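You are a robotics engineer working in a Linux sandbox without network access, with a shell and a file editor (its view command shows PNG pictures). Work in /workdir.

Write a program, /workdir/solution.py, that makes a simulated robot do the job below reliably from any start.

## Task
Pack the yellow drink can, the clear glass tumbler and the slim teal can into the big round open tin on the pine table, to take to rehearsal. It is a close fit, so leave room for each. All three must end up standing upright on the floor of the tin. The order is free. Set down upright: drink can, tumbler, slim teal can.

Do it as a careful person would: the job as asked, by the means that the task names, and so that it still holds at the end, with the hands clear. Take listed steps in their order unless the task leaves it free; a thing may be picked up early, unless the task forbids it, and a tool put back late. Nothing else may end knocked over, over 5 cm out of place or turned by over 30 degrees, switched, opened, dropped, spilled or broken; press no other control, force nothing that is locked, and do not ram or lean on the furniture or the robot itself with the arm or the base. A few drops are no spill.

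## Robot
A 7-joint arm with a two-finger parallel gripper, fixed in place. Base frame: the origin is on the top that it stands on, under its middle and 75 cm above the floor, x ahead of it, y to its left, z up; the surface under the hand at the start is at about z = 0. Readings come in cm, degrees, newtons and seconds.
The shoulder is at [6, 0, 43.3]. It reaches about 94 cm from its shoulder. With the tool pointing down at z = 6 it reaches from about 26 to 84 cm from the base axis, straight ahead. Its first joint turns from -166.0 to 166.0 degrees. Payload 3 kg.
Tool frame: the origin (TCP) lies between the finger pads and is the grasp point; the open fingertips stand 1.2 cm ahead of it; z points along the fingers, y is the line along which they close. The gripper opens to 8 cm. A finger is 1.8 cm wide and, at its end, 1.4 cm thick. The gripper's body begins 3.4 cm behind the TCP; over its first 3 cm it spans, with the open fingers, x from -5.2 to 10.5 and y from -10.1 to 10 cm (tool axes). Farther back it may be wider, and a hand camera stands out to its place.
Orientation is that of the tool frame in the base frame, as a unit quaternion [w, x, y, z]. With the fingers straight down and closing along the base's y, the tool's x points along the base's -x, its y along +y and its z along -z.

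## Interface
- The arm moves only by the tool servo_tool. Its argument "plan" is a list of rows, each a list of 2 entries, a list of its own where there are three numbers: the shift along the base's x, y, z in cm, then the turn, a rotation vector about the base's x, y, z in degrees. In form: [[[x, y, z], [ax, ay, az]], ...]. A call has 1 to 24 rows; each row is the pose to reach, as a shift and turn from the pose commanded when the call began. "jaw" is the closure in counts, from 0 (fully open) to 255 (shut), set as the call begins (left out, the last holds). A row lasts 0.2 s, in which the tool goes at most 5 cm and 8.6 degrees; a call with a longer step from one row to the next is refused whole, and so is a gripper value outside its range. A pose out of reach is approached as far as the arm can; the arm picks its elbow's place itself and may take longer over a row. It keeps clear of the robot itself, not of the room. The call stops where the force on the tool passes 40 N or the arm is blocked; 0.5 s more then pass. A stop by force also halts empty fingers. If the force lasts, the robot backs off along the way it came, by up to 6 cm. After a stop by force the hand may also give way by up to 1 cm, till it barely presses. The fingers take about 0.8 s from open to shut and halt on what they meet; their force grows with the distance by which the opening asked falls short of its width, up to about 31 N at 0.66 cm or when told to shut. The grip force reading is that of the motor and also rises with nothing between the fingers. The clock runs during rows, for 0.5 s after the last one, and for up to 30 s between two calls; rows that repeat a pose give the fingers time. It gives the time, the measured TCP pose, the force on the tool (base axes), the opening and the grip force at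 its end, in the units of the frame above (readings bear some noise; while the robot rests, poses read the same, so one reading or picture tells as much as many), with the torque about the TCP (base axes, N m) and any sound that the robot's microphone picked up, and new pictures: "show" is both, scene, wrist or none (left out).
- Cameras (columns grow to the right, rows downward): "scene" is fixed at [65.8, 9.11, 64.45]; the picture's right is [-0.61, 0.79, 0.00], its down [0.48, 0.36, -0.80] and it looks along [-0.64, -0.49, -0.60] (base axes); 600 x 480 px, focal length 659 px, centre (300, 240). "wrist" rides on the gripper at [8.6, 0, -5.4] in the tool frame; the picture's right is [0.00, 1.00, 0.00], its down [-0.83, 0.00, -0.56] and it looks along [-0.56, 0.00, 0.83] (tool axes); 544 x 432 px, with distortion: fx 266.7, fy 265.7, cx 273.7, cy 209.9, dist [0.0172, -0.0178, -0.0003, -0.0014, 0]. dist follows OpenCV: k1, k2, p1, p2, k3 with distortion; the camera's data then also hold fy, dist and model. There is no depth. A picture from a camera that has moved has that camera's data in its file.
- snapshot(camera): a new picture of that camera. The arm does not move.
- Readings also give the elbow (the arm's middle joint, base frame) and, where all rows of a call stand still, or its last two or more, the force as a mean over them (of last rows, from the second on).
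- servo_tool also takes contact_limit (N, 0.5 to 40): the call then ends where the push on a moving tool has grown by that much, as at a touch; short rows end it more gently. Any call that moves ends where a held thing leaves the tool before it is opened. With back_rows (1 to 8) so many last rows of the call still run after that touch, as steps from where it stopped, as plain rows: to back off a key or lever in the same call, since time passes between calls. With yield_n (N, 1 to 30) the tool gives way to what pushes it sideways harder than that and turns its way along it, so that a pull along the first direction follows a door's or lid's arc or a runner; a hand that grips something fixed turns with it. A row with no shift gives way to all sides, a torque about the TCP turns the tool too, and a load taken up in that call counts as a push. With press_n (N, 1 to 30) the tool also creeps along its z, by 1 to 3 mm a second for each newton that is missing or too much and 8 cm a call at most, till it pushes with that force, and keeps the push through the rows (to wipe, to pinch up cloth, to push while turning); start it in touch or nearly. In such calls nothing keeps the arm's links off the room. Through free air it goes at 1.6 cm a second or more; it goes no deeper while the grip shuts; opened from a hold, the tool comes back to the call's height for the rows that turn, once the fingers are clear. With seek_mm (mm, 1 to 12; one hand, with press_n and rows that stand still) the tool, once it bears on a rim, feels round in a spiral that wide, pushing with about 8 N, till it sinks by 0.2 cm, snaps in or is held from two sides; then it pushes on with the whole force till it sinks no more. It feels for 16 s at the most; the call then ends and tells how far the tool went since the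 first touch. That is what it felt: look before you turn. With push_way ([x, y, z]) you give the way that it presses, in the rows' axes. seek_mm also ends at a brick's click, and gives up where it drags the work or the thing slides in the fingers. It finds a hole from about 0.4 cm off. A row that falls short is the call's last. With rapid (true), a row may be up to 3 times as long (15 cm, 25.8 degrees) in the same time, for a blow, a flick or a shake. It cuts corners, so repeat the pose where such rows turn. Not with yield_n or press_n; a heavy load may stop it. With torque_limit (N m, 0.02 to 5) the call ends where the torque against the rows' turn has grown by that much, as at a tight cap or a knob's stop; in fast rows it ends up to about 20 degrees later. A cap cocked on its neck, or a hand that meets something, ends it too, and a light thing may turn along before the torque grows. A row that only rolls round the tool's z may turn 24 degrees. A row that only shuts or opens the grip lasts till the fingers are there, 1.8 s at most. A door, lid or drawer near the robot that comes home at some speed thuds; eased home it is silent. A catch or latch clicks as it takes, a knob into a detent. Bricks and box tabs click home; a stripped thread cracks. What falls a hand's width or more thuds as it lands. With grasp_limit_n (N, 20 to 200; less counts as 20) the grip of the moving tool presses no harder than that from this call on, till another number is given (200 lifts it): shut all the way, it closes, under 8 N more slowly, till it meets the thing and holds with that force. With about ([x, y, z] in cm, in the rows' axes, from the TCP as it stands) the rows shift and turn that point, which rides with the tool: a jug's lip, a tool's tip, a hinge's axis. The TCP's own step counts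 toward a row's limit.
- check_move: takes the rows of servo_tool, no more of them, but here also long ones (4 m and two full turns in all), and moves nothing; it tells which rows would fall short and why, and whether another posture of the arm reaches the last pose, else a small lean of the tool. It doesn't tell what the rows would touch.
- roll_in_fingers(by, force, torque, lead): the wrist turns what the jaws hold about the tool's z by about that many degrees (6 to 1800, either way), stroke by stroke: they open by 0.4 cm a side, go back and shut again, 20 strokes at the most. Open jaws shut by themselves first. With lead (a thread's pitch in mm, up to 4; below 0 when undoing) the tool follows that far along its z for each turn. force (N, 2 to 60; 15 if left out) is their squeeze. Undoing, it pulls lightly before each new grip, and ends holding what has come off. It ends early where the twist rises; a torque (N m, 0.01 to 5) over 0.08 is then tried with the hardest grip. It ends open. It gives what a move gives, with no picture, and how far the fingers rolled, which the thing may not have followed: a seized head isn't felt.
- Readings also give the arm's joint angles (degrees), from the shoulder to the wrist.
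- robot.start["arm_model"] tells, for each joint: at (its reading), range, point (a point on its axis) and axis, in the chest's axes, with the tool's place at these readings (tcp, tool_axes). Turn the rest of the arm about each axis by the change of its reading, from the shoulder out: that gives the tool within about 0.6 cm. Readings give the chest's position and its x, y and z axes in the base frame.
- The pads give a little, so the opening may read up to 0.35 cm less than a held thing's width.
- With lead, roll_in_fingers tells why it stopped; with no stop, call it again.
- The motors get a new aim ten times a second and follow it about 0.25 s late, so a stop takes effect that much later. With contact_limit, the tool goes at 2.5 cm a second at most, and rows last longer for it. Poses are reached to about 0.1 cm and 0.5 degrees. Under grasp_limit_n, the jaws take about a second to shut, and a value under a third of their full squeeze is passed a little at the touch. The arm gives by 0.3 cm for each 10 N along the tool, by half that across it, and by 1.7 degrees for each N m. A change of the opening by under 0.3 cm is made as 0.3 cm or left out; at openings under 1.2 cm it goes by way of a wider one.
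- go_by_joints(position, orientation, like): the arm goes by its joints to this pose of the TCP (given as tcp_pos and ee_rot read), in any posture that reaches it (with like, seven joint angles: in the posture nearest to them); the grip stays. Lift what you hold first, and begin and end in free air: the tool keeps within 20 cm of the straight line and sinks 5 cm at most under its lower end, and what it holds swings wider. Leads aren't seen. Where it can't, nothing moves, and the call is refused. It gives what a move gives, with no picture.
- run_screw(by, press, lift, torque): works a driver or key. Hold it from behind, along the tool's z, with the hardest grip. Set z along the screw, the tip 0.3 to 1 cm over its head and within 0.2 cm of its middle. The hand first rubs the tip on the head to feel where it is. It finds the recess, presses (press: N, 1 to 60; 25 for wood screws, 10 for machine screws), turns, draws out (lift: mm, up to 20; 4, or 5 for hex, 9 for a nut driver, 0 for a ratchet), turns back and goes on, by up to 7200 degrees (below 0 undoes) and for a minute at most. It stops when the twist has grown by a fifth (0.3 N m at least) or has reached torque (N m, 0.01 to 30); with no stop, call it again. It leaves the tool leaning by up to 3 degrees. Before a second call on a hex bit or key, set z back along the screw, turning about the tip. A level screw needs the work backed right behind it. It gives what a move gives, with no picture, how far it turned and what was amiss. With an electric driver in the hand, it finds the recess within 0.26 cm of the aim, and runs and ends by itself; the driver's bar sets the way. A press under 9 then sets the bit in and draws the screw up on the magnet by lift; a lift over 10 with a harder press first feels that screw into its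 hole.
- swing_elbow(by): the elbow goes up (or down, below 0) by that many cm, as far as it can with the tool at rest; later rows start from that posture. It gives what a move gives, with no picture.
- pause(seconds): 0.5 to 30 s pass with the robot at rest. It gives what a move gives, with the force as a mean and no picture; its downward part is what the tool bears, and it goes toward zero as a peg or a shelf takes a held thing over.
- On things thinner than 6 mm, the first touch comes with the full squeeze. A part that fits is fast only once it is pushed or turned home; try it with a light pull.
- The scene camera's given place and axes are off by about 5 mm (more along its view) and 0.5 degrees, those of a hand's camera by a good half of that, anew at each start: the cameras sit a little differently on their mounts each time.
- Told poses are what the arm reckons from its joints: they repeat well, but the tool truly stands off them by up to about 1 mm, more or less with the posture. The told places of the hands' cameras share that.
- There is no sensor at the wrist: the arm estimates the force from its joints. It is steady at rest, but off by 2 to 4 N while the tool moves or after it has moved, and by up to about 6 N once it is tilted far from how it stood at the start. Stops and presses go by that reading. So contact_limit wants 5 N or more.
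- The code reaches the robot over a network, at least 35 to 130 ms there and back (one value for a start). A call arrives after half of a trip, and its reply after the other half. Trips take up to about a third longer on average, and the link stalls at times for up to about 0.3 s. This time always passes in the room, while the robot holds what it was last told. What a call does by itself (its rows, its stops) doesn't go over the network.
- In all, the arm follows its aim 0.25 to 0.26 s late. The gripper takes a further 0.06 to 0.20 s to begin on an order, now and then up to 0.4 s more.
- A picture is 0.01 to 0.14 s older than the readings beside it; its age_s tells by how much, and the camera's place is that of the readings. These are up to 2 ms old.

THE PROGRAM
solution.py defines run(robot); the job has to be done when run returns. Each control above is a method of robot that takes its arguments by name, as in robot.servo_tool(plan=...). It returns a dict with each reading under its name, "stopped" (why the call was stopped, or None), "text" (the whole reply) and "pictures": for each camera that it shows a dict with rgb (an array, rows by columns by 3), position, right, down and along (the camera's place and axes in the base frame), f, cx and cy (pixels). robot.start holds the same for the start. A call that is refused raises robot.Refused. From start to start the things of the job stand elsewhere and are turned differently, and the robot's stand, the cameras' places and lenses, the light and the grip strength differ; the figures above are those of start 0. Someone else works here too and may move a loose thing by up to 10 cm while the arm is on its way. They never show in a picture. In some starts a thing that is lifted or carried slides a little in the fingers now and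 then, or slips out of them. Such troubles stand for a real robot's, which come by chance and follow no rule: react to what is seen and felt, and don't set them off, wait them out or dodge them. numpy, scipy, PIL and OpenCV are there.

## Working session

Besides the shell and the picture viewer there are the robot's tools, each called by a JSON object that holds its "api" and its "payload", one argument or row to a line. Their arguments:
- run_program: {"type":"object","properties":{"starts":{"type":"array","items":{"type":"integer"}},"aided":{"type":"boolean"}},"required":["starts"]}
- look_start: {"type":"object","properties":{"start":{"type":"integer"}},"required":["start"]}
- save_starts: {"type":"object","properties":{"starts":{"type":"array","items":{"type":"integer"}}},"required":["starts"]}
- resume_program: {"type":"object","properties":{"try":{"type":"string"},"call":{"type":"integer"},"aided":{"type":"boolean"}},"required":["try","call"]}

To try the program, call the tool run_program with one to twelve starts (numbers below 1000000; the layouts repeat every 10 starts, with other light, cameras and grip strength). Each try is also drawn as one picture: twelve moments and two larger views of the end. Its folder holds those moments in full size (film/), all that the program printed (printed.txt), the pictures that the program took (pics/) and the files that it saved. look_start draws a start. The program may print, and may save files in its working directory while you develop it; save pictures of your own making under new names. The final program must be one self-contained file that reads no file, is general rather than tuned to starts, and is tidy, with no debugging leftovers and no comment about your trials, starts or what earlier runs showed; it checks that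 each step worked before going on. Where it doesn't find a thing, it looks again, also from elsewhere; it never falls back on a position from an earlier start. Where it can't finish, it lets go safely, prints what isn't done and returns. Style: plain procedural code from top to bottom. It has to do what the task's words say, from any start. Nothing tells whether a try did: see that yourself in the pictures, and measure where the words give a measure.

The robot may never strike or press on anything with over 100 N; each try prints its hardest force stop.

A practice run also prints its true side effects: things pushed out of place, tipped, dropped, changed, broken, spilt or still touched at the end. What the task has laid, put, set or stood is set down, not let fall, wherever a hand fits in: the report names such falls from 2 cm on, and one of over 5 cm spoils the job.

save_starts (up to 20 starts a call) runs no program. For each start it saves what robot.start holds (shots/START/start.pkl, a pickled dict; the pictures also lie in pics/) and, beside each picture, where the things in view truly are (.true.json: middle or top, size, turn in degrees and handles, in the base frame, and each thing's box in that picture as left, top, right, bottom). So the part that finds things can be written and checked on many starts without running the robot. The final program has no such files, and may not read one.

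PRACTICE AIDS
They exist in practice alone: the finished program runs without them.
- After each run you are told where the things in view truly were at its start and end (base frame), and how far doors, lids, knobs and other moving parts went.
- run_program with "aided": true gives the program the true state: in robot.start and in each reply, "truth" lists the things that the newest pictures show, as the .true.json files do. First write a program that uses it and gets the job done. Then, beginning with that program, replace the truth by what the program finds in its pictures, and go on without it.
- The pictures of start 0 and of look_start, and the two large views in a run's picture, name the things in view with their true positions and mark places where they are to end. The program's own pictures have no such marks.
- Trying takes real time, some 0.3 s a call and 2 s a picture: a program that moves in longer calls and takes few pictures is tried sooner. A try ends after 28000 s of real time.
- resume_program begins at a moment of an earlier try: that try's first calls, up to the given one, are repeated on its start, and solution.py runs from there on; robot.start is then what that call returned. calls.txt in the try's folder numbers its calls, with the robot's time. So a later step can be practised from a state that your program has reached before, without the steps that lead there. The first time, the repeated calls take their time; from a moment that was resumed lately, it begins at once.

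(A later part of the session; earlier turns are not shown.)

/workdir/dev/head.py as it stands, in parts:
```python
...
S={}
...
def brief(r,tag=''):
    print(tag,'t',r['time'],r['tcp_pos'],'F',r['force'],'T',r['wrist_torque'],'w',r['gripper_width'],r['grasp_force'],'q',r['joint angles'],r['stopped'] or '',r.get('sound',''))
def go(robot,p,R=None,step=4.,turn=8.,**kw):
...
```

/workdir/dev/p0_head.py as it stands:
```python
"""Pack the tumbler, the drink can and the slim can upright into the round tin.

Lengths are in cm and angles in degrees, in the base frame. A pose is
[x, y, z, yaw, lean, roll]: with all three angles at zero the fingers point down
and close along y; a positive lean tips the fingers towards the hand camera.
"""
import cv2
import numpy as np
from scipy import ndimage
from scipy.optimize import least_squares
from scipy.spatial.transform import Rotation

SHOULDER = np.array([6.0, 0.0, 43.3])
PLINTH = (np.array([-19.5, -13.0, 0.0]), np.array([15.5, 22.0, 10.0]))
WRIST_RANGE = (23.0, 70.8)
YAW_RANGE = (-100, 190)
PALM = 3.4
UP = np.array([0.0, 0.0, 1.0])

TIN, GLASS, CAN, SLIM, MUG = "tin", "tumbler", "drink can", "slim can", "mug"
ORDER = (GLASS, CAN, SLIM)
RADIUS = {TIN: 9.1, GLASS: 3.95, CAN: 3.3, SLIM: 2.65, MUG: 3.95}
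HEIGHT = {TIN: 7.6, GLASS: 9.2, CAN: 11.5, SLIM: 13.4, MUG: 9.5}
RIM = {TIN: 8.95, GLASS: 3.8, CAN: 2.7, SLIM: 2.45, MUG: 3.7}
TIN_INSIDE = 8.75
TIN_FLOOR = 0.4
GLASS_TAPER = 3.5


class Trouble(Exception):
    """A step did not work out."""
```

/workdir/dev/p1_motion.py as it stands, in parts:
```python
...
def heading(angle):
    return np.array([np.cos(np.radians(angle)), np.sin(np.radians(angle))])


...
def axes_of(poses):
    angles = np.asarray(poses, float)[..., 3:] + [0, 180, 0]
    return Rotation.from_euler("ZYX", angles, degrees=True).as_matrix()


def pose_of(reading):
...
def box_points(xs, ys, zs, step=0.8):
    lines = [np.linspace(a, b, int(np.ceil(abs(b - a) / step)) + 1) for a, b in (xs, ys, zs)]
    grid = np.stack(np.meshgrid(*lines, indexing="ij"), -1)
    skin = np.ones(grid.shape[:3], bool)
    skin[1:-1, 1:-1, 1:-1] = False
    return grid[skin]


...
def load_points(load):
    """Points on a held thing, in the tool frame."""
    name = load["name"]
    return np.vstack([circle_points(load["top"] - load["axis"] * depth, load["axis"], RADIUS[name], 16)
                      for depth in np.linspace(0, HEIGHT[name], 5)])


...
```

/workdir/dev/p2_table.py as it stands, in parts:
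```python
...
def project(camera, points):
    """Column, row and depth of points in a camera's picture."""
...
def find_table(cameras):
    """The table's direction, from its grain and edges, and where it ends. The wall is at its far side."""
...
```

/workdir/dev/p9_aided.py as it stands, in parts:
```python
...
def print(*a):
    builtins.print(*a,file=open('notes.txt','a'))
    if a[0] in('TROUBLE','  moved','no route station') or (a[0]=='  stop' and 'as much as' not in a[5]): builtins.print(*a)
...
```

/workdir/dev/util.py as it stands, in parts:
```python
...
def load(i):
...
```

```bash
cd /workdir/runs; cat 008_start7/notes.txt | cut -c1-220; cat 008_start13/notes.txt | cut -c1-100 | grep -E "place|grip"; python3 -c "
import pickle
for t,o in pickle.load(open('008_start13/log.pkl','rb')): print(t,o['tcp_pos'],o['joint angles'],o['elbow'])
"; tail -5 008_start7/calls.txt | cut -c1-300; grep -h "^  w" */notes.txt | awk '{print $2,$3}' | tr '\n' ';'
```

```text
tumbler grip 0 [36.8 51.   7.6 75.5  0.   3.5] rel 20 3
  w 0.34 25.4 {'name': 'tumbler', 'centre': [40.4, 50.0, 20.5], 'size': [8.0, 7.8, 9.2], 'yaw': 126.0, 'tilt': 0, 'foot_top_z': [15.9, 25.1]} [36.8 50.9 23.5 75.5 -0.1  3.4]
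  place 0 [46.7 30.9  8.  53.3 -0.   3.5] rel 20 3 [49.7 28.7]
  over {'name': 'tumbler', 'centre': [49.7, 28.7, 20.5], 'size': [8.0, 7.8, 9.2], 'yaw': 104.0, 'tilt': 1, 'foot_top_z': [15.9, 25.2]} [46.7 31.  23.5 53.4  0.2  3.9]
  stop 48.4 [46.83, 30.93, 8.02] [-0.3, 1.3, -3.5] 0.34 stopped in row 9: the force on the tool changed by as much as was asked; the commanded pose now lies on the ro 
  dz 0.01
  after {'name': 'tumbler', 'centre': [49.8, 28.7, 5.0], 'size': [8.0, 7.8, 9.2], 'yaw': 104.0, 'tilt': 0, 'foot_top_z': [0.4, 9.6]}
drink can grip 0 [21.3 32.5  9.1 84.8  0.   0. ] rel 20 3
  stop 65.0 [21.32, 32.47, 20.04] [-2.4, 0.2, -0.3] 0.41 stopped in row 7: the held thing left the tool; the commanded pose is now the measured one 
  w 6.53 19.4 {'name': 'drink can', 'centre': [20.7, 32.3, 5.8], 'size': [6.6, 6.6, 11.5], 'yaw': -142.0, 'tilt': 0, 'foot_top_z': [0.0, 11.5]} [21.3 32.5 19.9 84.7  0.3 -0.1]
tumbler grip 0 [34.5 18.5  7.6 58.9  0.  -3.5] rel 20 3
  place 0 [ 56.9   8.6   8.  -59.1  -0.2  -3.6] rel -70 3 [60.  10.4]
drink can grip 0 [22.1  8.1 10.2 26.7 46.   0. ] rel 0 4
  place 0 [ 52.    9.2  10.6 196.3  45.8  -0.5] rel 185 3 [52.   9.2]
slim can grip 0 [39.5 27.6 11.  59.5  0.   0. ] rel 20 3
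  place 0 [ 5.390e+01  1.530e+01  1.140e+01  1.128e+02 -2.000e-01  1.000e-01] rel 95 3 [53.9 15.4]
start [36.38, 37.5, 30.51] [50.5, -0.2, 0.5, 139.4, -0.1, 40.8, 51.0] [11.09, 6.29, 74.89]
survey0 [35.35, 15.95, 34.02] [41.4, -8.1, -8.6, 140.4, -8.1, 82.2, -8.1] [9.51, 1.42, 75.68]
survey1 [49.5, 27.25, 33.94] [43.7, 3.3, -3.5, 130.1, -36.9, 55.4, -61.3] [13.59, 6.62, 74.42]
survey2 [57.97, 35.7, 32.02] [42.9, 29.5, -9.3, 91.6, 2.0, 73.9, -11.8] [23.51, 14.39, 66.81]
survey3 [48.04, 25.86, 34.05] [39.1, 6.5, -16.3, 124.2, 28.5, 69.3, 42.7] [16.31, 5.4, 73.8]
hover tumbler [34.48, 18.49, 13.58] [41.3, 13.1, -2.6, 162.0, 30.4, 7.2, -50.3] [17.7, 9.7, 72.19]
grip tumbler [34.49, 18.51, 7.58] [26.3, 28.0, 12.3, 156.9, 36.3, -4.0, -57.8] [24.89, 11.29, 67.4]
lift tumbler [34.5, 18.45, 23.44] [45.2, -11.0, -14.2, 166.2, 1.0, 26.0, -28.4] [8.68, -0.11, 75.81]
over tumbler [56.85, 8.64, 23.48] [33.4, 13.5, -22.8, 136.7, 13.8, 27.8, 58.3] [20.11, 5.5, 72.3]
low tumbler [56.78, 8.7, 9.22] [23.9, 35.2, -9.8, 130.8, 31.5, 12.5, 44.5] [29.29, 8.8, 64.4]
after tumbler [56.82, 8.56, 21.95] [35.0, 16.0, -24.0, 136.4, 16.9, 26.6, 56.1] [20.98, 6.4, 71.6]
hover drink can [22.14, 8.12, 16.17] [32.0, 7.8, -4.9, 163.0, 0.9, 55.1, -0.5] [16.91, 6.01, 73.51]
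grip drink can [22.09, 8.11, 10.17] [34.6, 22.2, -6.1, 159.5, 4.5, 44.4, -3.8] [22.59, 10.39, 69.49]
lift drink can [23.41, 8.72, 26.03] [33.8, -11.4, -7.4, 161.3, -1.3, 75.8, 0.8] [8.1, 0.1, 75.89]
over drink can [52.0, 9.13, 26.07] [96.0, -40.6, -99.5, 148.5, -143.4, 23.9, -77.5] [16.4, -20.61, 66.39]
low drink can [51.91, 9.16, 13.71] [110.6, -58.3, -120.7, 143.6, -163.0, 36.3, -74.5] [22.93, -24.69, 56.31]
after drink can [52.05, 8.99, 27.46] [93.7, -37.8, -96.3, 148.6, -142.2, 22.2, -77.2] [15.5, -19.5, 67.71]
hover slim can [39.55, 27.63, 17.05] [143.9, -40.2, -114.1, 143.4, -67.6, 39.5, 25.9] [29.0, -7.4, 65.3]
grip slim can [39.49, 27.57, 11.0] [150.8, -49.4, -123.9, 139.2, -80.9, 39.5, 33.4] [32.9, -7.2, 60.39]
lift slim can [39.48, 27.52, 25.39] [126.5, -39.8, -91.8, 145.7, -57.1, 49.6, 19.6] [24.81, -11.51, 67.39]
over slim can [53.95, 15.35, 25.4] [117.8, -53.3, -97.8, 131.3, -64.6, 61.7, -52.6] [25.4, -19.18, 61.3]
low slim can [53.93, 15.24, 12.72] [128.8, -60.8, -116.6, 127.8, -79.3, 52.4, -47.1] [30.2, -18.3, 55.51]
after slim can [54.03, 15.31, 26.63] [117.4, -46.6, -98.1, 131.9, -58.5, 57.5, -56.2] [24.2, -17.31, 64.19]
37 60.0 s servo_tool
38 62.5 s servo_tool
39 63.2 s servo_tool
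40 65.0 s servo_tool
41 66.6 s servo_tool
0.39 31.4;6.51 30.3;5.25 30.9;0.36 43.8;6.51 44.2;5.25 43.9;0.48 30.2;6.55 29.6;5.26 30.2;0.44 35.0;6.54 34.9;5.28 34.5;0.48 32.1;6.51 31.9;5.24 32.4;0.34 40.4;6.53 41.3;5.25 41.1;0.49 29.8;6.54 29.5;5.26 30.1;0.45 40.4;6.58 41.2;5.25 28.5;0.38 31.1;6.52 31.0;5.26 31.1;0.34 25.4;6.53 19.4;0.49 23.8;6.58 24.3;5.26 24.2;
```

View /workdir/runs/008_start13/film.png

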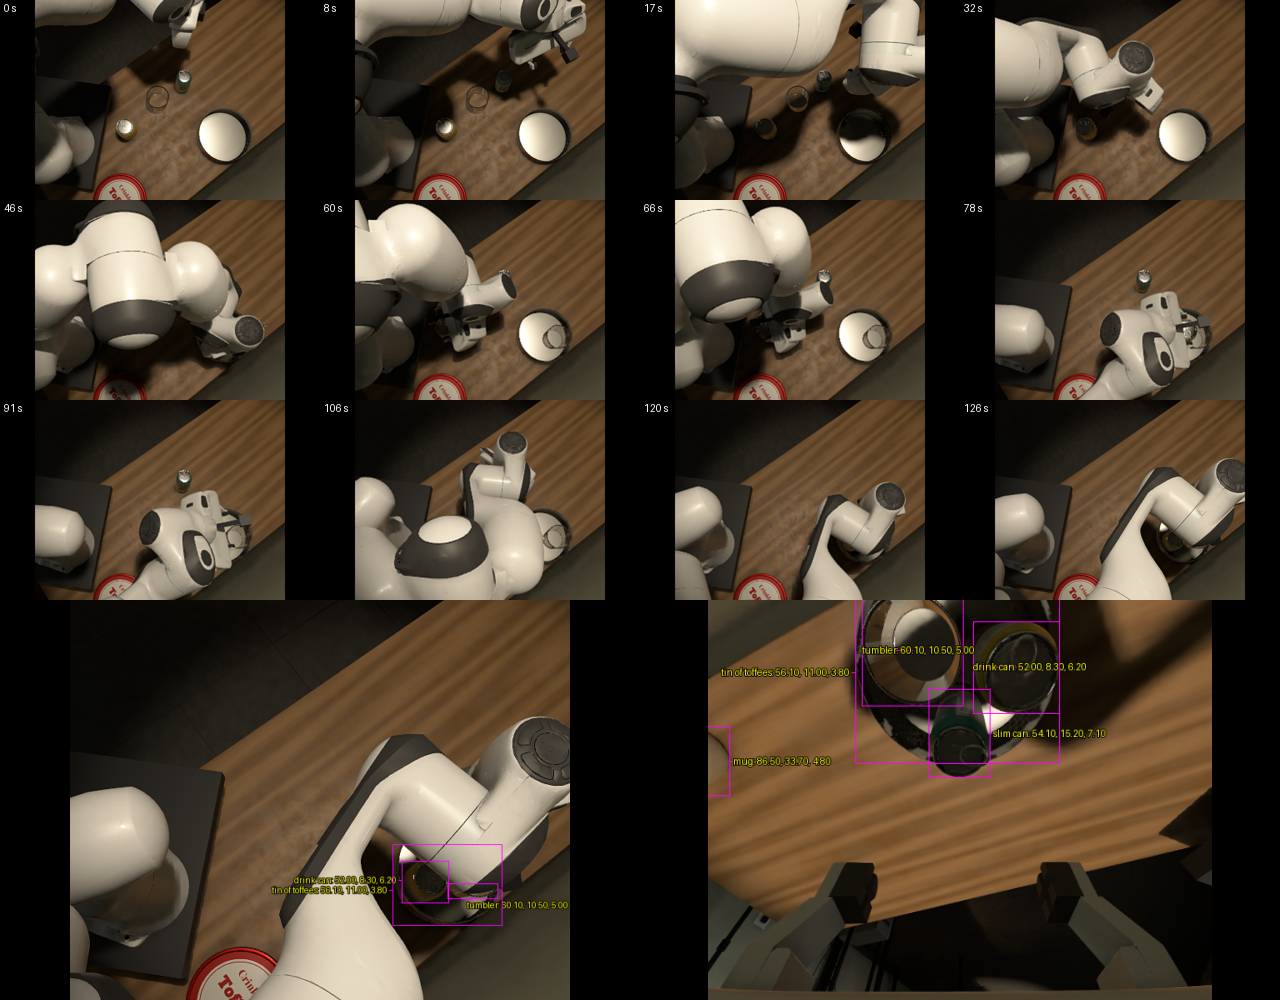

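```bash
cd /workdir; cat dev/head.py > solution.py; cat >> solution.py <<'EOF'
def run(robot):
    r=S['r']=robot.start
    brief(r)
    p=np.array(r['tcp_pos'])
    def can(r): return [(t['centre'],t['tilt']) for t in r['truth'] if t['name']=='drink can']
    for k in range(1,9):
        r=go(robot,p+[0,0,2*k],step=1,show='wrist'); print(r['time'],r['tcp_pos'],r['force'],r['gripper_width'],r['grasp_force'],can(r),r['stopped'])
        if r['stopped']: break
    for k in range(4):
        r=robot.pause(seconds=2); print(r['time'],r['force'],r['gripper_width'],can(r))
EOF
```

```text
(no output)
```

{"api": "resume_program", "payload": {
  "try": "008_start7",
  "call": 39,
  "aided": true
}}

```text
start 7: the program ran to its end; ended at 78 s after 7 calls; force stops 0; side effects: drink can was let fall 5 cm into its place; picture: runs/009_start7/film.png
truly, at the start (base frame, cm): drink can middle [21.3, 32.5, 5.8], turned -140.0 degrees; cookie tin top [45.9, 27.9, 0.4], turned 113.0 degrees; tumbler middle [40.4, 50.1, 4.6], turned 126.0 degrees; slim can middle [64.2, 43.0, 6.7], turned -45.0 degrees; tin of toffees middle [45.9, 27.9, 3.8], turned 113.0 degrees
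truly, at the end (base frame, cm): drink can middle [21.3, 32.5, 5.8], turned -140.0 degrees; tumbler middle [49.8, 28.7, 5.0], turned 104.0 degrees; slim can middle [64.2, 43.0, 6.7], turned -45.0 degrees; tin of toffees middle [45.9, 27.9, 3.8], turned 113.0 degrees
 t 63.2 [21.32, 32.53, 9.0] F [-2.9, 0.9, -1.0] T [-0.01, -0.48, 0.18] w 6.53 25.3 q [62.8, 25.0, -1.3, 157.5, -13.8, -2.7, -9.4]  
65.0 [21.3, 32.51, 11.06] [-2.0, 0.3, -3.5] 6.53 24.7 [([21.3, 32.6, 7.8], 0)] None
65.9 [21.33, 32.55, 12.94] [-2.0, 0.7, -3.4] 6.53 25.3 [([21.4, 32.6, 9.7], 0)] None
67.3 [21.32, 32.55, 15.06] [-3.0, 1.2, -1.0] 4.73 0.0 [([21.3, 32.5, 5.8], 0)] stopped in row 3: the held thing left the tool; the commanded pose is now the measured one
69.9 [-2.8, 0.9, -0.9] 0.0 [([21.3, 32.5, 5.8], 0)]
72.4 [-2.9, 0.9, -1.0] 0.0 [([21.3, 32.5, 5.8], 0)]
75.0 [-2.9, 1.1, -0.9] 0.0 [([21.3, 32.5, 5.8], 0)]
77.5 [-3.0, 1.0, -1.0] 0.0 [([21.3, 32.5, 5.8], 0)]
```

```bash
cd /workdir/dev; cat > logs.py <<'EOF'
import pickle,glob,cv2,numpy as np
NAMES={'tin of toffees':'tin','tumbler':'tumbler','drink can':'drink can','slim can':'slim can','mug':'mug'}
def truth(o):
    T={}
    for t in o['truth']:
        if t['name']=='cookie tin': T.setdefault('tin',dict(t,centre=t['top'],tilt=0))
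        if t['name'] in NAMES: T[NAMES[t['name']]]=t
    return T
def log(d): return pickle.load(open(f'/workdir/runs/{d}/log.pkl','rb'))
def sheet(ims,cols,path='/tmp/a.png',scale=1,gamma=.8):
    ims=[cv2.resize(i,None,fx=scale,fy=scale,interpolation=cv2.INTER_AREA) if scale!=1 else i for i in ims]
    h=max(i.shape[0] for i in ims); w=max(i.shape[1] for i in ims)
    ims=[np.pad(i,((0,h-i.shape[0]),(0,w-i.shape[1]),(0,0))) for i in ims]
    while len(ims)%cols: ims.append(ims[0]*0)
    m=np.vstack([np.hstack(ims[k:k+cols]) for k in range(0,len(ims),cols)])
    cv2.imwrite(path,(255*(m[...,::-1]/255.)**gamma).astype('u1'))
EOF
python3 -c "
from logs import *
ims=[]
for d in ('007_start9','007_start6','008_start3'):
    ims+=[o['pictures']['wrist']['rgb'] for t,o in log(d) if t.startswith('survey')]
sheet(ims,4,scale=.8)
ims=[]
for d,n in (('007_start9','drink can'),('007_start6','slim can'),('008_start8','drink can'),('008_start8','slim can')):
    L=dict(log(d))
    ims+=[L[k+' '+n]['pictures']['wrist']['rgb'] for k in ('hover','grip','over','after')]
sheet(ims,4,'/tmp/b.png',scale=.75)
"
```

```text
(no output)
```

View /tmp/a.png

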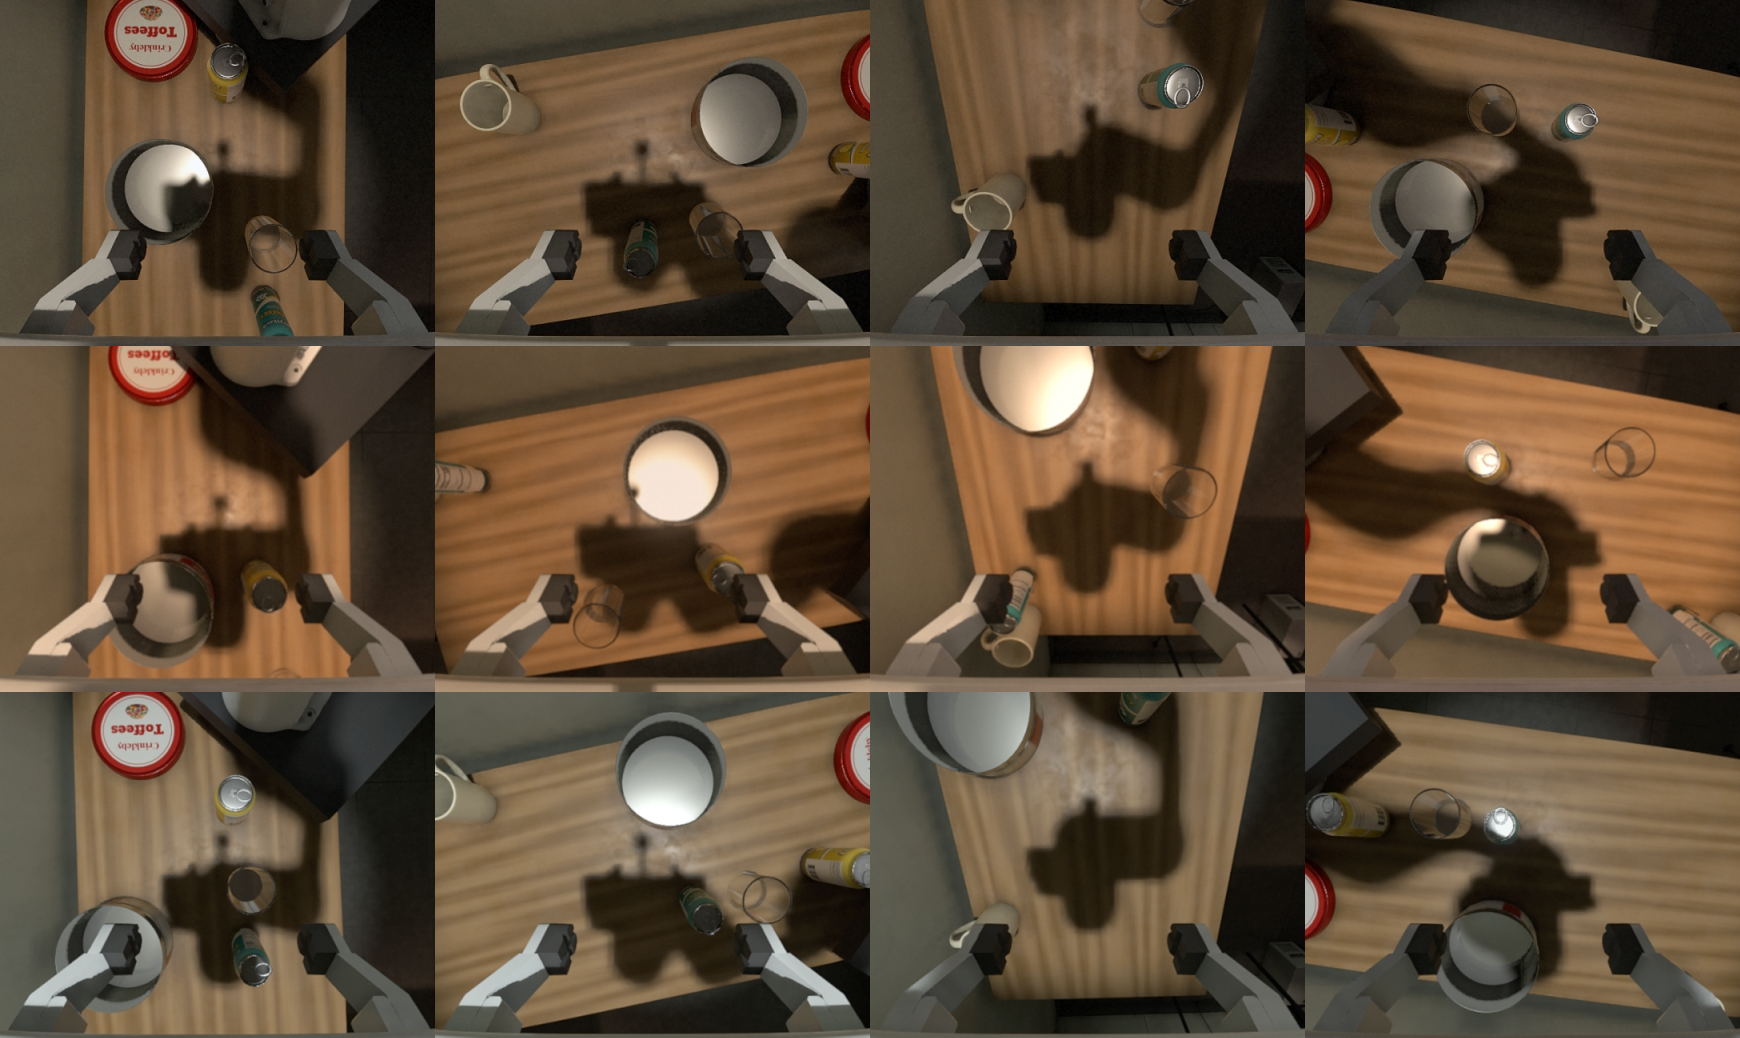

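View /tmp/b.png

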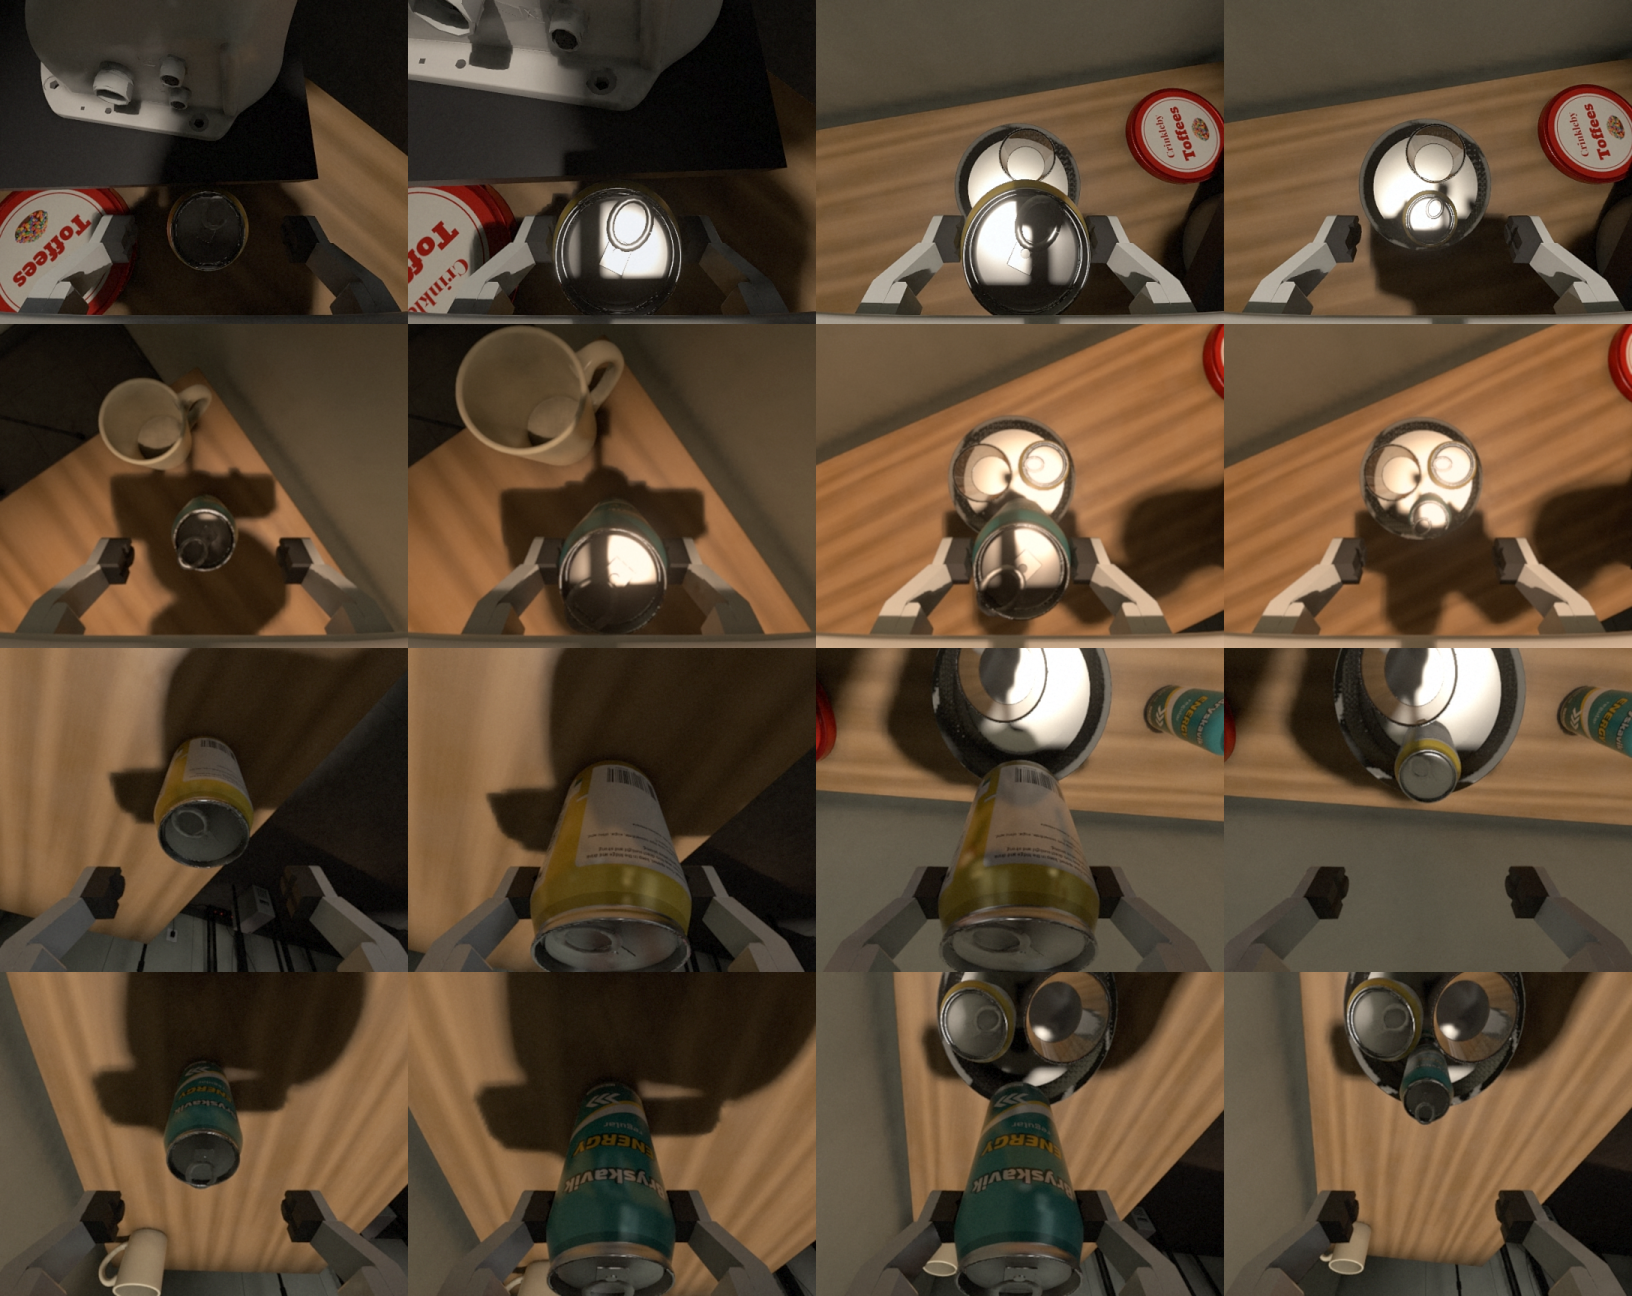

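```bash
cd /workdir/dev; cat > vis1.py <<'EOF'
import sys; 
exec(open('p0_head.py').read()); exec(open('p1_motion.py').read()); exec(open('p2_table.py').read())
from logs import *
def prepare(camera, reading=None, load=None):
    rgb=camera['rgb'].astype(np.float32)
    log=np.log(cv2.GaussianBlur(rgb,(0,0),0.7)+12)
    free=np.full(rgb.shape[:2],255,np.uint8)
    if reading is not None:
        pose=pose_of(reading); w=reading['gripper_width']/2
        parts=[box_points((-2.3,2.3),(-6,6),(-3.6,-PALM))]
        for s in (1,-1):
            parts+= [box_points((-1,1),(s*w,s*(w+1.5)),(-1,1.3)), np.vstack([box_points((-1.1,1.1),(s*w,s*(w+1.5)),(-1.1,-1)),box_points((-1.2,1.2),(s*(w+.1),s*(w+2.9)),(-3.6,-2.6))])]
        if load: parts.append(load_points(load))
        for p in parts:
            u,v,_=project(camera,pose[:3]+p@axes_of(pose).T)
            cv2.fillConvexPoly(free,cv2.convexHull(np.column_stack([u,v]).astype(np.int32)),0)
        free=cv2.erode(free,np.ones((15,15),np.uint8))
    return {**camera,'log':log,'free':free}
def plane_view(view,image,points):
    u,v,d=project(view,points)
    u=np.where(d>2,u,-9).astype(np.float32); v=v.astype(np.float32)
    return cv2.remap(image,u,v,cv2.INTER_LINEAR,borderMode=cv2.BORDER_REPLICATE), cv2.remap(view['free'],u,v,cv2.INTER_NEAREST)>0
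def ring_map(view,points,step,radius,soft=0.03,width=1.0):
    log,seen=plane_view(view,view['log'],points)
    gx=cv2.Sobel(log,cv2.CV_32F,1,0,scale=1/8); gy=cv2.Sobel(log,cv2.CV_32F,0,1,scale=1/8)
    c,s,e=[cv2.GaussianBlur(a.sum(-1)/3,(0,0),width) for a in (gx*gx-gy*gy,2*gx*gy,gx*gx+gy*gy)]
    size=np.hypot(c,s)+1e-9
    weight=size/(e+soft**2)*cv2.erode(seen.astype(np.uint8),np.ones((5,5),np.uint8))
    c,s=c/size,s/size
    n=int(radius/step)+3
    y,x=np.mgrid[-n:n+1,-n:n+1]
    ring=np.exp(-0.5*((np.hypot(x,y)-radius/step)/0.7)**2); ring=(ring/ring.sum()).astype(np.float32); a=np.arctan2(y,x)
    f=lambda im,k: cv2.filter2D(im.astype(np.float32),-1,k.astype(np.float32),borderType=cv2.BORDER_CONSTANT)
    score=(f(weight*c,ring*np.cos(2*a))+f(weight*s,ring*np.sin(2*a))+f(weight*(c*c-s*s),ring*np.cos(4*a))+f(weight*2*c*s,ring*np.sin(4*a)))/2
    return score,f(seen,ring)
def grid(mid,z,half,step):
    t=np.arange(-int(half/step),int(half/step)+1)*step
    x,y=np.meshgrid(mid[0]+t,mid[1]+t); return np.stack([x,y,x*0+z],-1)
import os
RUNS=[d for d in sorted(os.listdir('/workdir/runs')) if os.path.exists(f'/workdir/runs/{d}/notes.txt') or d.startswith('007')]
if __name__=='__main__':
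    # radius scan
    for name,rs in ((TIN,np.arange(8.5,9.5,.1)),(GLASS,np.arange(3.4,4.2,.08)),(CAN,np.arange(2.3,3.3,.08)),(SLIM,np.arange(2.0,2.9,.08)),(MUG,np.arange(3.3,4.2,.08))):
      for kind in ('survey','hover '+name if name not in (TIN,MUG) else 'after'):
        A=[]
        for d in RUNS[:8]:
            for tag,o in log(d):
                T=truth(o)
                if not tag.startswith(kind) or name not in T: continue
                v=prepare(o['pictures']['wrist'],o); c=np.array(T[name]['centre'][:2])
                dist=np.linalg.norm(v['position']-[*c,HEIGHT[name]]); step=dist/266
                P=grid(c,HEIGHT[name]-.1,RIM[name]+2,step); m=P.shape[0]//2; k=int(.8/step)
                row=[]
                for r in rs:
                    sc,seen=ring_map(v,P,step,r); row.append(sc[m-k:m+k+1,m-k:m+k+1].max())
                if seen[m,m]>.9: A.append(row)
        print(name,kind,len(A),' '.join('%.2f:%.2f'%(r,a) for r,a in zip(rs,np.mean(A,0))))
    # colours
    for name in (CAN,SLIM,MUG,GLASS):
        out=[]
        for d in RUNS:
            acc=[]
            for tag,o in log(d):
                T=truth(o)
                if not tag.startswith('survey') or name not in T: continue
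                v=prepare(o['pictures']['wrist'],o); c=np.array(T[name]['centre'][:2])
                L=v['log'].reshape(-1,3); ch=np.c_[L[:,0]-L[:,1],L[:,1]-L[:,2]]; warm=ch.sum(1); wood=np.median(ch[warm>np.percentile(warm,70)],0)
                a=np.degrees(np.arctan2(*(v['position'][:2]-c)[::-1]))
                P=np.array([[[*(c+heading(a+t)*RADIUS[name]*.95),z] for t in np.linspace(-50,50,11)] for z in np.linspace(HEIGHT[name]-5,HEIGHT[name]-1,9)])
                L,seen=plane_view(v,v['log'],P); L=L[seen]
                if len(L): acc.append(np.c_[L[:,0]-L[:,1],L[:,1]-L[:,2]]-wood)
            if acc:
                acc=np.vstack(acc); k=acc[:,1]-acc[:,0] if name==CAN else -acc[:,0]
                out.append(np.median(acc[k>np.percentile(k,50)],0))
        print(name,np.round(out,2).tolist())
    print(wood)
EOF
time python3 vis1.py
```

```text
Traceback (most recent call last):
  File "/workdir/dev/vis1.py", line 47, in <module>
    for tag,o in log(d):
                 ~~~^^^
  File "/workdir/dev/logs.py", line 9, in log
    def log(d): return pickle.load(open(f'/workdir/runs/{d}/log.pkl','rb'))
                                   ~~~~^^^^^^^^^^^^^^^^^^^^^^^^^^^^^^^^^^^
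FileNotFoundError: [Errno 2] No such file or directory: '/workdir/runs/008_start11/log.pkl'

real	0m2.148s
user	0m2.194s
sys	0m0.085s
```

```bash
cd /workdir/dev; sed -i "s#if os.path.exists(f'/workdir/runs/{d}/notes.txt') or d.startswith('007')#if os.path.exists(f'/workdir/runs/{d}/log.pkl') and d>'007'#" vis1.py; time python3 vis1.py
```

```text
tin survey 12 8.50:0.76 8.60:0.74 8.70:0.73 8.80:0.74 8.90:0.75 9.00:0.75 9.10:0.74 9.20:0.71 9.30:0.65 9.40:0.57
tin after 12 8.50:0.58 8.60:0.59 8.70:0.60 8.80:0.62 8.90:0.65 9.00:0.65 9.10:0.63 9.20:0.58 9.30:0.53 9.40:0.46
tumbler survey 16 3.40:0.50 3.48:0.58 3.56:0.65 3.64:0.72 3.72:0.76 3.80:0.79 3.88:0.80 3.96:0.79 4.04:0.77 4.12:0.74 4.20:0.68
numpy/_core/fromnumeric.py:3860: RuntimeWarning: Mean of empty slice.
  return _methods._mean(a, axis=axis, dtype=dtype,
numpy/_core/_methods.py:144: RuntimeWarning: invalid value encountered in scalar divide
  ret = ret.dtype.type(ret / rcount)
Traceback (most recent call last):
  File "/workdir/dev/vis1.py", line 57, in <module>
    print(name,kind,len(A),' '.join('%.2f:%.2f'%(r,a) for r,a in zip(rs,np.mean(A,0))))
                                                                 ~~~^^^^^^^^^^^^^^^^^
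TypeError: 'numpy.float64' object is not iterable

real	0m12.320s
user	0m12.313s
sys	0m0.192s
```

```bash
cd /workdir/dev; sed -i "s/seen\[m,m\]>.9/seen[m,m]>.6/; s/sc,seen=ring_map(v,P,step,r)/sc,seen=ring_map(v,P,step,r,.1,.7)/" vis1.py; time python3 vis1.py
```

```text
tin survey 23 8.50:0.45 8.60:0.44 8.70:0.42 8.80:0.42 8.90:0.43 9.00:0.43 9.10:0.43 9.20:0.40 9.30:0.36 9.40:0.33
tin after 23 8.50:0.34 8.60:0.35 8.70:0.36 8.80:0.36 8.90:0.37 9.00:0.37 9.10:0.36 9.20:0.32 9.30:0.28 9.40:0.25
tumbler survey 24 3.40:0.31 3.48:0.34 3.56:0.38 3.64:0.44 3.72:0.48 3.80:0.51 3.88:0.52 3.96:0.51 4.04:0.49 4.12:0.45 4.20:0.39
tumbler hover tumbler 9 3.40:0.30 3.48:0.33 3.56:0.37 3.64:0.41 3.72:0.47 3.80:0.52 3.88:0.53 3.96:0.50 4.04:0.46 4.12:0.39 4.20:0.35
drink can survey 16 2.30:0.40 2.38:0.44 2.46:0.47 2.54:0.50 2.62:0.51 2.70:0.53 2.78:0.54 2.86:0.52 2.94:0.47 3.02:0.44 3.10:0.42 3.18:0.41 3.26:0.37
drink can hover drink can 9 2.30:0.35 2.38:0.40 2.46:0.47 2.54:0.53 2.62:0.58 2.70:0.58 2.78:0.56 2.86:0.54 2.94:0.54 3.02:0.48 3.10:0.36 3.18:0.28 3.26:0.25
slim can survey 14 2.00:0.41 2.08:0.43 2.16:0.43 2.24:0.43 2.32:0.43 2.40:0.43 2.48:0.42 2.56:0.38 2.64:0.33 2.72:0.28 2.80:0.24 2.88:0.22
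slim can hover slim can 8 2.00:0.48 2.08:0.58 2.16:0.61 2.24:0.55 2.32:0.45 2.40:0.38 2.48:0.34 2.56:0.32 2.64:0.29 2.72:0.27 2.80:0.25 2.88:0.23
mug survey 5 3.30:0.19 3.38:0.18 3.46:0.17 3.54:0.16 3.62:0.16 3.70:0.16 3.78:0.16 3.86:0.16 3.94:0.17 4.02:0.18 4.10:0.20 4.18:0.21
mug after 3 3.30:0.26 3.38:0.25 3.46:0.24 3.54:0.23 3.62:0.22 3.70:0.22 3.78:0.21 3.86:0.21 3.94:0.22 4.02:0.22 4.10:0.23 4.18:0.24
drink can [[-0.05999999865889549, 0.4300000071525574], [-0.05999999865889549, 0.6000000238418579], [-0.019999999552965164, 0.4699999988079071], [-0.03999999910593033, 0.3499999940395355], [-0.07000000029802322, 0.5199999809265137], [-0.10999999940395355, 0.3499999940395355], [-0.03999999910593033, 0.5199999809265137], [-0.07999999821186066, 0.3499999940395355], [-0.05999999865889549, 0.5099999904632568], [-0.03999999910593033, 0.5400000214576721], [-0.07000000029802322, 0.3199999928474426], [-0.05000000074505806, 0.47999998927116394], [-0.03999999910593033, 0.4399999976158142]]
slim can [[-0.3700000047683716, -0.3199999928474426], [-0.5899999737739563, -0.23999999463558197], [-0.4300000071525574, -0.28999999165534973], [-0.23000000417232513, -0.2800000011920929], [-0.5199999809265137, -0.17000000178813934], [-0.800000011920929, -0.3400000035762787], [-0.4000000059604645, -0.3199999928474426], [-0.8299999833106995, -0.28999999165534973], [-0.5199999809265137, -0.17000000178813934], [-0.7900000214576721, -0.3100000023841858], [-0.8700000047683716, -0.33000001311302185], [-0.699999988079071, -0.30000001192092896], [-0.3400000035762787, -0.23000000417232513]]
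mug [[-0.18000000715255737, -0.17000000178813934], [-0.20000000298023224, -0.20000000298023224], [-0.18000000715255737, -0.17000000178813934], [-0.20000000298023224, -0.20000000298023224], [-0.1599999964237213, -0.17000000178813934], [-0.17000000178813934, -0.20000000298023224], [-0.1599999964237213, -0.15000000596046448], [-0.15000000596046448, -0.17000000178813934]]
tumbler [[-0.05999999865889549, -0.10000000149011612], [-0.07999999821186066, -0.14000000059604645], [-0.07000000029802322, -0.12999999523162842], [-0.10000000149011612, -0.15000000596046448], [-0.05999999865889549, -0.10999999940395355], [-0.05999999865889549, -0.10000000149011612], [-0.07999999821186066, -0.14000000059604645], [-0.029999999329447746, -0.07999999821186066], [-0.05999999865889549, -0.10999999940395355], [-0.029999999329447746, -0.05999999865889549], [-0.03999999910593033, -0.07999999821186066], [-0.11999999731779099, -0.20999999344348907], [-0.05999999865889549, -0.11999999731779099]]
[0.31969452 0.43340874]
real	0m19.194s
user	0m18.892s
sys	0m0.500s
```

```bash
cd /workdir/dev; sed -i 's/^RIM = .*/RIM = {TIN: 9.0, GLASS: 3.87, CAN: 2.75, SLIM: 2.17, MUG: 3.8}/' p0_head.py
cat > p2_see.py <<'EOF'
def own_parts(reading, load):
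    """The hand's parts that the hand camera sees, each as points in the base frame."""
    half = reading["gripper_width"] / 2
    parts = [box_points((-2.3, 2.3), (-6, 6), (-3.6, -PALM))]
    for side in (1, -1):
        parts.append(box_points((-1, 1), (side * half, side * (half + 1.5)), (-1, 1.3)))
        parts.append(np.vstack([box_points((-1.1, 1.1), (side * half, side * (half + 1.5)), (-1.1, -1)),
                                box_points((-1.2, 1.2), (side * half, side * (half + 2.9)), (-3.6, -2.6))]))
    if load:
        parts.append(load_points(load))
    pose = pose_of(reading)
    return [pose[:3] + part @ axes_of(pose).T for part in parts]


def make_view(camera, hidden=()):
    """A picture made ready: log brightness, colour maps, and which pixels the hand does not hide."""
    rgb = camera["rgb"].astype(np.float32)
    free = np.full(rgb.shape[:2], 1, np.uint8)
    for part in hidden:
        u, v, _ = project(camera, part)
        cv2.fillConvexPoly(free, cv2.convexHull(np.column_stack([u, v]).astype(np.int32)), 0)
    free = cv2.erode(free, np.ones((13, 13), np.uint8))
    smooth = np.log(cv2.GaussianBlur(rgb, (0, 0), 1.2) + 4)
    red, yellow = smooth[..., 0] - smooth[..., 1], smooth[..., 1] - smooth[..., 2]
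    woody = (smooth[..., 0] > 4.1) & (red > 0.15) & (yellow > 0.25) & (np.abs(yellow - red - 0.1) < 0.35)
    if woody.sum() > 3000:
        woody &= red + yellow > 0.75 * np.percentile((red + yellow)[woody], 90)
        red, yellow = red - np.median(red[woody]) + 0.36, yellow - np.median(yellow[woody]) + 0.5
    colours = {CAN: (yellow - red - 0.35) / 0.2 * (yellow > 0.6), SLIM: (-0.12 - red) / 0.2,
               MUG: (0.28 - red) / 0.05 * (red > 0.03) * (yellow > 0.15) * (yellow < 0.5)}
    return {**camera, "free": free, "log": np.log(cv2.GaussianBlur(rgb, (0, 0), 0.7) + 12),
            "colours": {name: np.clip(value, 0, 1).astype(np.float32) for name, value in colours.items()}}


def sample(view, image, points):
    """The image's values at a grid of points, and where these are in plain sight."""
    u, v, depth = project(view, points)
    u, v = np.where(depth > 2, u, -9).astype(np.float32), v.astype(np.float32)
    return (cv2.remap(image, u, v, cv2.INTER_LINEAR, borderMode=cv2.BORDER_REPLICATE),
            cv2.remap(view["free"], u, v, cv2.INTER_NEAREST))


def rim_map(view, points, step, radius, faint=0.05):
    """For each point of a plane grid: how well edges trace a circle round it, and how much of that is in sight."""
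    log, seen = sample(view, view["log"], points)
    gx, gy = cv2.Sobel(log, cv2.CV_32F, 1, 0, scale=1 / 8), cv2.Sobel(log, cv2.CV_32F, 0, 1, scale=1 / 8)
    c, s, energy = [cv2.GaussianBlur(a.mean(-1), (0, 0), 0.8) for a in (gx * gx - gy * gy, 2 * gx * gy, gx * gx + gy * gy)]
    seen = cv2.erode(seen, np.ones((5, 5), np.uint8))
    weight, slant = np.hypot(c, s) / (energy + faint ** 2) * seen, np.arctan2(s, c)
    reach = int(radius / step) + 3
    y, x = np.mgrid[-reach:reach + 1, -reach:reach + 1]
    ring = np.exp(-((np.hypot(x, y) - radius / step) ** 2))
    ring /= ring.sum()

    def around(image, kernel):
        return cv2.filter2D(image.astype(np.float32), -1, kernel.astype(np.float32), borderType=cv2.BORDER_CONSTANT)

    score = sum(around(weight * wave(k * slant), ring * wave(2 * k * np.arctan2(y, x)))
                for k in (1, 2) for wave in (np.cos, np.sin))
    return score / 2, around(seen, ring)


def colour_share(views, name, colour, place):
    """How much of the side of a thing standing here has that thing's colour."""
    total, area = 0.0, 1e-6
    for view in views:
        facing = np.degrees(np.arctan2(*(view["position"][:2] - place)[::-1]))
        ring = place + 0.93 * RADIUS[name] * heading(facing + np.linspace(-75, 75, 16)).T
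        points = np.array([np.column_stack([ring, np.full(16, z)]) for z in HEIGHT[name] - np.linspace(0.9, 6, 12)])
        values, seen = sample(view, view["colours"][colour], points)
        total += np.sum(values * seen)
        area += np.sum(seen)
    return total / area


def table_grid(table, z, step):
    along = np.arange(table["near"] - 12, table["far"] + 12, step)
    out = np.arange(table["front"] - 12, table["wall"] + 12, step)
    xy = SHOULDER[:2] + along[None, :, None] * table["along"] + out[:, None, None] * table["out"]
    return np.dstack([xy, np.full(xy.shape[:2], z)])


def candidates(views, table, name):
    """Places on the table where the views agree on this thing's rim, with their scores."""
    step = 0.2
    points = table_grid(table, HEIGHT[name] - 0.1, step)
    total, sight = 0.0, 0.0
    for view in views:
        score, seen = rim_map(view, points, step, RIM[name])
        total = total + cv2.dilate(score, np.ones((5, 5), np.uint8))
        sight = sight + seen
    score = ndimage.gaussian_filter(total / (sight + 0.7), 1)
    edge = int(12 / step)
    score[:edge], score[-edge:], score[:, :edge], score[:, -edge:] = 0, 0, 0, 0
    peaks = np.argwhere((score == ndimage.maximum_filter(score, 15)) & (score > 0.05))
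    peaks = sorted(map(tuple, peaks), key=lambda k: -score[k])[:12]
    return [(float(score[k]), points[k][:2]) for k in peaks]


EOF
cat > base.py <<'EOF'
for f in ('p0_head','p1_motion','p2_table','p2_see'): exec(compile(open(f'/workdir/dev/{f}.py').read(),f,'exec'))
from logs import *
import os
RUNS=[d for d in sorted(os.listdir('/workdir/runs')) if os.path.exists(f'/workdir/runs/{d}/log.pkl') and d>'007']
EOF
cat > t1.py <<'EOF'
exec(open('base.py').read())
for d in RUNS:
    L=[o for t,o in log(d) if t.startswith('survey')]
    T={}
    for o in L: T.update(truth(o))
    views=[make_view(o['pictures']['wrist'],own_parts(o,None)) for o in L]+[make_view(L[-1]['pictures']['scene'])]
    table=find_table(views)
    line=[]
    for name in (TIN,GLASS,CAN,SLIM):
        C=candidates(views,table,name)
        col={TIN:None,GLASS:MUG,CAN:CAN,SLIM:SLIM}[name]
        def lab(p):
            n=min(T,key=lambda n:np.linalg.norm(p-T[n]['centre'][:2])-RADIUS[n]); e=np.linalg.norm(p-T[n]['centre'][:2])
            return n[:3]+('%.1f'%e) if e<RADIUS[n]+3 else '?'
        line.append(name[:3].upper()+' '+' '.join('%s:%.2f'%(lab(p),s)+('/%.2f'%colour_share(views,name,col,p) if col else '') for s,p in C[:2 if name==TIN else 3]))
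    print(d[9:],' | '.join(line))
EOF
time python3 t1.py
```

```text
6 TIN tin0.2:0.57 ?:0.29 | TUM tum0.6:0.59/0.05 ?:0.41/0.90 dri1.0:0.27/0.15 | DRI dri0.3:0.51/0.36 tum0.9:0.33/0.00 ?:0.31/0.00 | SLI dri0.3:0.38/0.00 sli0.4:0.31/0.15 sli5.3:0.23/0.06
9 TIN tin0.4:0.59 ?:0.30 | TUM mug2.1:0.53/0.75 tum0.2:0.44/0.22 ?:0.24/0.54 | DRI dri0.2:0.49/0.37 sli0.5:0.39/0.02 mug3.0:0.34/0.00 | SLI sli0.1:0.36/0.27 dri0.2:0.30/0.00 mug5.4:0.24/0.00
0 TIN tin0.3:0.59 ?:0.26 | TUM mug2.1:0.72/0.48 tum0.3:0.64/0.06 dri1.3:0.24/0.04 | DRI dri0.4:0.57/0.41 sli0.2:0.47/0.01 mug4.2:0.35/0.00 | SLI sli0.6:0.54/0.09 dri1.2:0.35/0.00 mug3.8:0.22/0.00
1 TIN tin0.2:0.62 ?:0.37 | TUM tum0.3:0.71/0.13 ?:0.45/0.69 dri0.5:0.27/0.10 | DRI dri0.3:0.53/0.62 ?:0.35/0.00 sli1.0:0.34/0.00 | SLI sli0.4:0.36/0.09 dri0.7:0.28/0.00 ?:0.21/0.00
13 TIN tin0.2:0.65 ?:0.43 | TUM tum0.2:0.60/0.01 mug1.9:0.37/0.85 dri0.4:0.27/0.11 | DRI dri0.4:0.52/0.44 sli0.1:0.38/0.08 mug3.2:0.32/0.00 | SLI dri1.4:0.42/0.00 sli0.1:0.40/0.19 mug5.0:0.28/0.00
2 TIN tin0.3:0.56 ?:0.22 | TUM tum0.2:0.52/0.15 mug1.6:0.37/0.79 dri0.4:0.26/0.15 | DRI dri0.0:0.59/0.50 sli0.4:0.31/0.02 tum1.6:0.22/0.00 | SLI dri1.0:0.41/0.00 sli0.5:0.32/0.38 tum3.5:0.24/0.00
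20 TIN tin0.3:0.51 ?:0.30 | TUM tum0.4:0.64/0.14 mug2.0:0.53/0.66 dri1.2:0.35/0.06 | DRI dri0.3:0.54/0.38 sli0.3:0.46/0.00 mug3.1:0.29/0.00 | SLI sli0.4:0.47/0.06 dri1.5:0.36/0.00 ?:0.29/0.00
25 TIN tin0.2:0.57 ?:0.24 | TUM mug1.3:0.60/0.78 tum0.3:0.58/0.03 tin5.2:0.22/0.38 | DRI dri0.3:0.50/0.24 mug4.0:0.42/0.00 sli0.4:0.27/0.06 | SLI sli0.4:0.35/0.52 mug6.1:0.28/0.00 dri1.4:0.27/0.00
3 TIN tin0.3:0.51 ?:0.27 | TUM tum0.7:0.63/0.02 mug1.8:0.35/0.85 dri0.6:0.29/0.03 | DRI dri0.6:0.60/0.41 sli0.4:0.45/0.05 mug3.7:0.32/0.00 | SLI dri2.2:0.46/0.00 sli0.5:0.44/0.12 mug5.9:0.25/0.00
4 TIN tin0.3:0.58 ?:0.39 | TUM ?:0.58/0.74 tum0.2:0.55/0.06 dri0.6:0.29/0.10 | DRI dri0.0:0.58/0.47 sli1.5:0.34/0.05 ?:0.28/0.00 | SLI sli0.1:0.48/0.38 dri1.6:0.48/0.00 ?:0.31/0.00
5 TIN tin0.2:0.48 ?:0.24 | TUM tum0.3:0.53/0.02 mug1.6:0.47/0.82 ?:0.22/0.02 | DRI dri0.5:0.47/0.23 mug3.8:0.38/0.00 sli1.2:0.26/0.05 | SLI sli0.2:0.33/0.52 dri0.7:0.33/0.00 mug6.0:0.32/0.00
7 TIN tin0.1:0.61 ?:0.28 | TUM tum0.2:0.65/0.15 mug1.6:0.58/0.84 dri1.0:0.26/0.04 | DRI dri0.4:0.57/0.46 sli0.8:0.38/0.06 mug4.0:0.38/0.00 | SLI sli0.0:0.48/0.38 dri1.4:0.26/0.00 ?:0.24/0.00
8 TIN tin0.7:0.53 ?:0.28 | TUM tum0.3:0.59/0.15 mug1.5:0.52/0.80 dri1.1:0.22/0.36 | DRI dri0.3:0.56/0.37 sli0.2:0.38/0.01 tum1.4:0.27/0.00 | SLI sli0.8:0.40/0.17 dri1.4:0.38/0.00 tum1.9:0.27/0.00
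real	0m16.259s
user	0m16.640s
sys	0m0.312s
```

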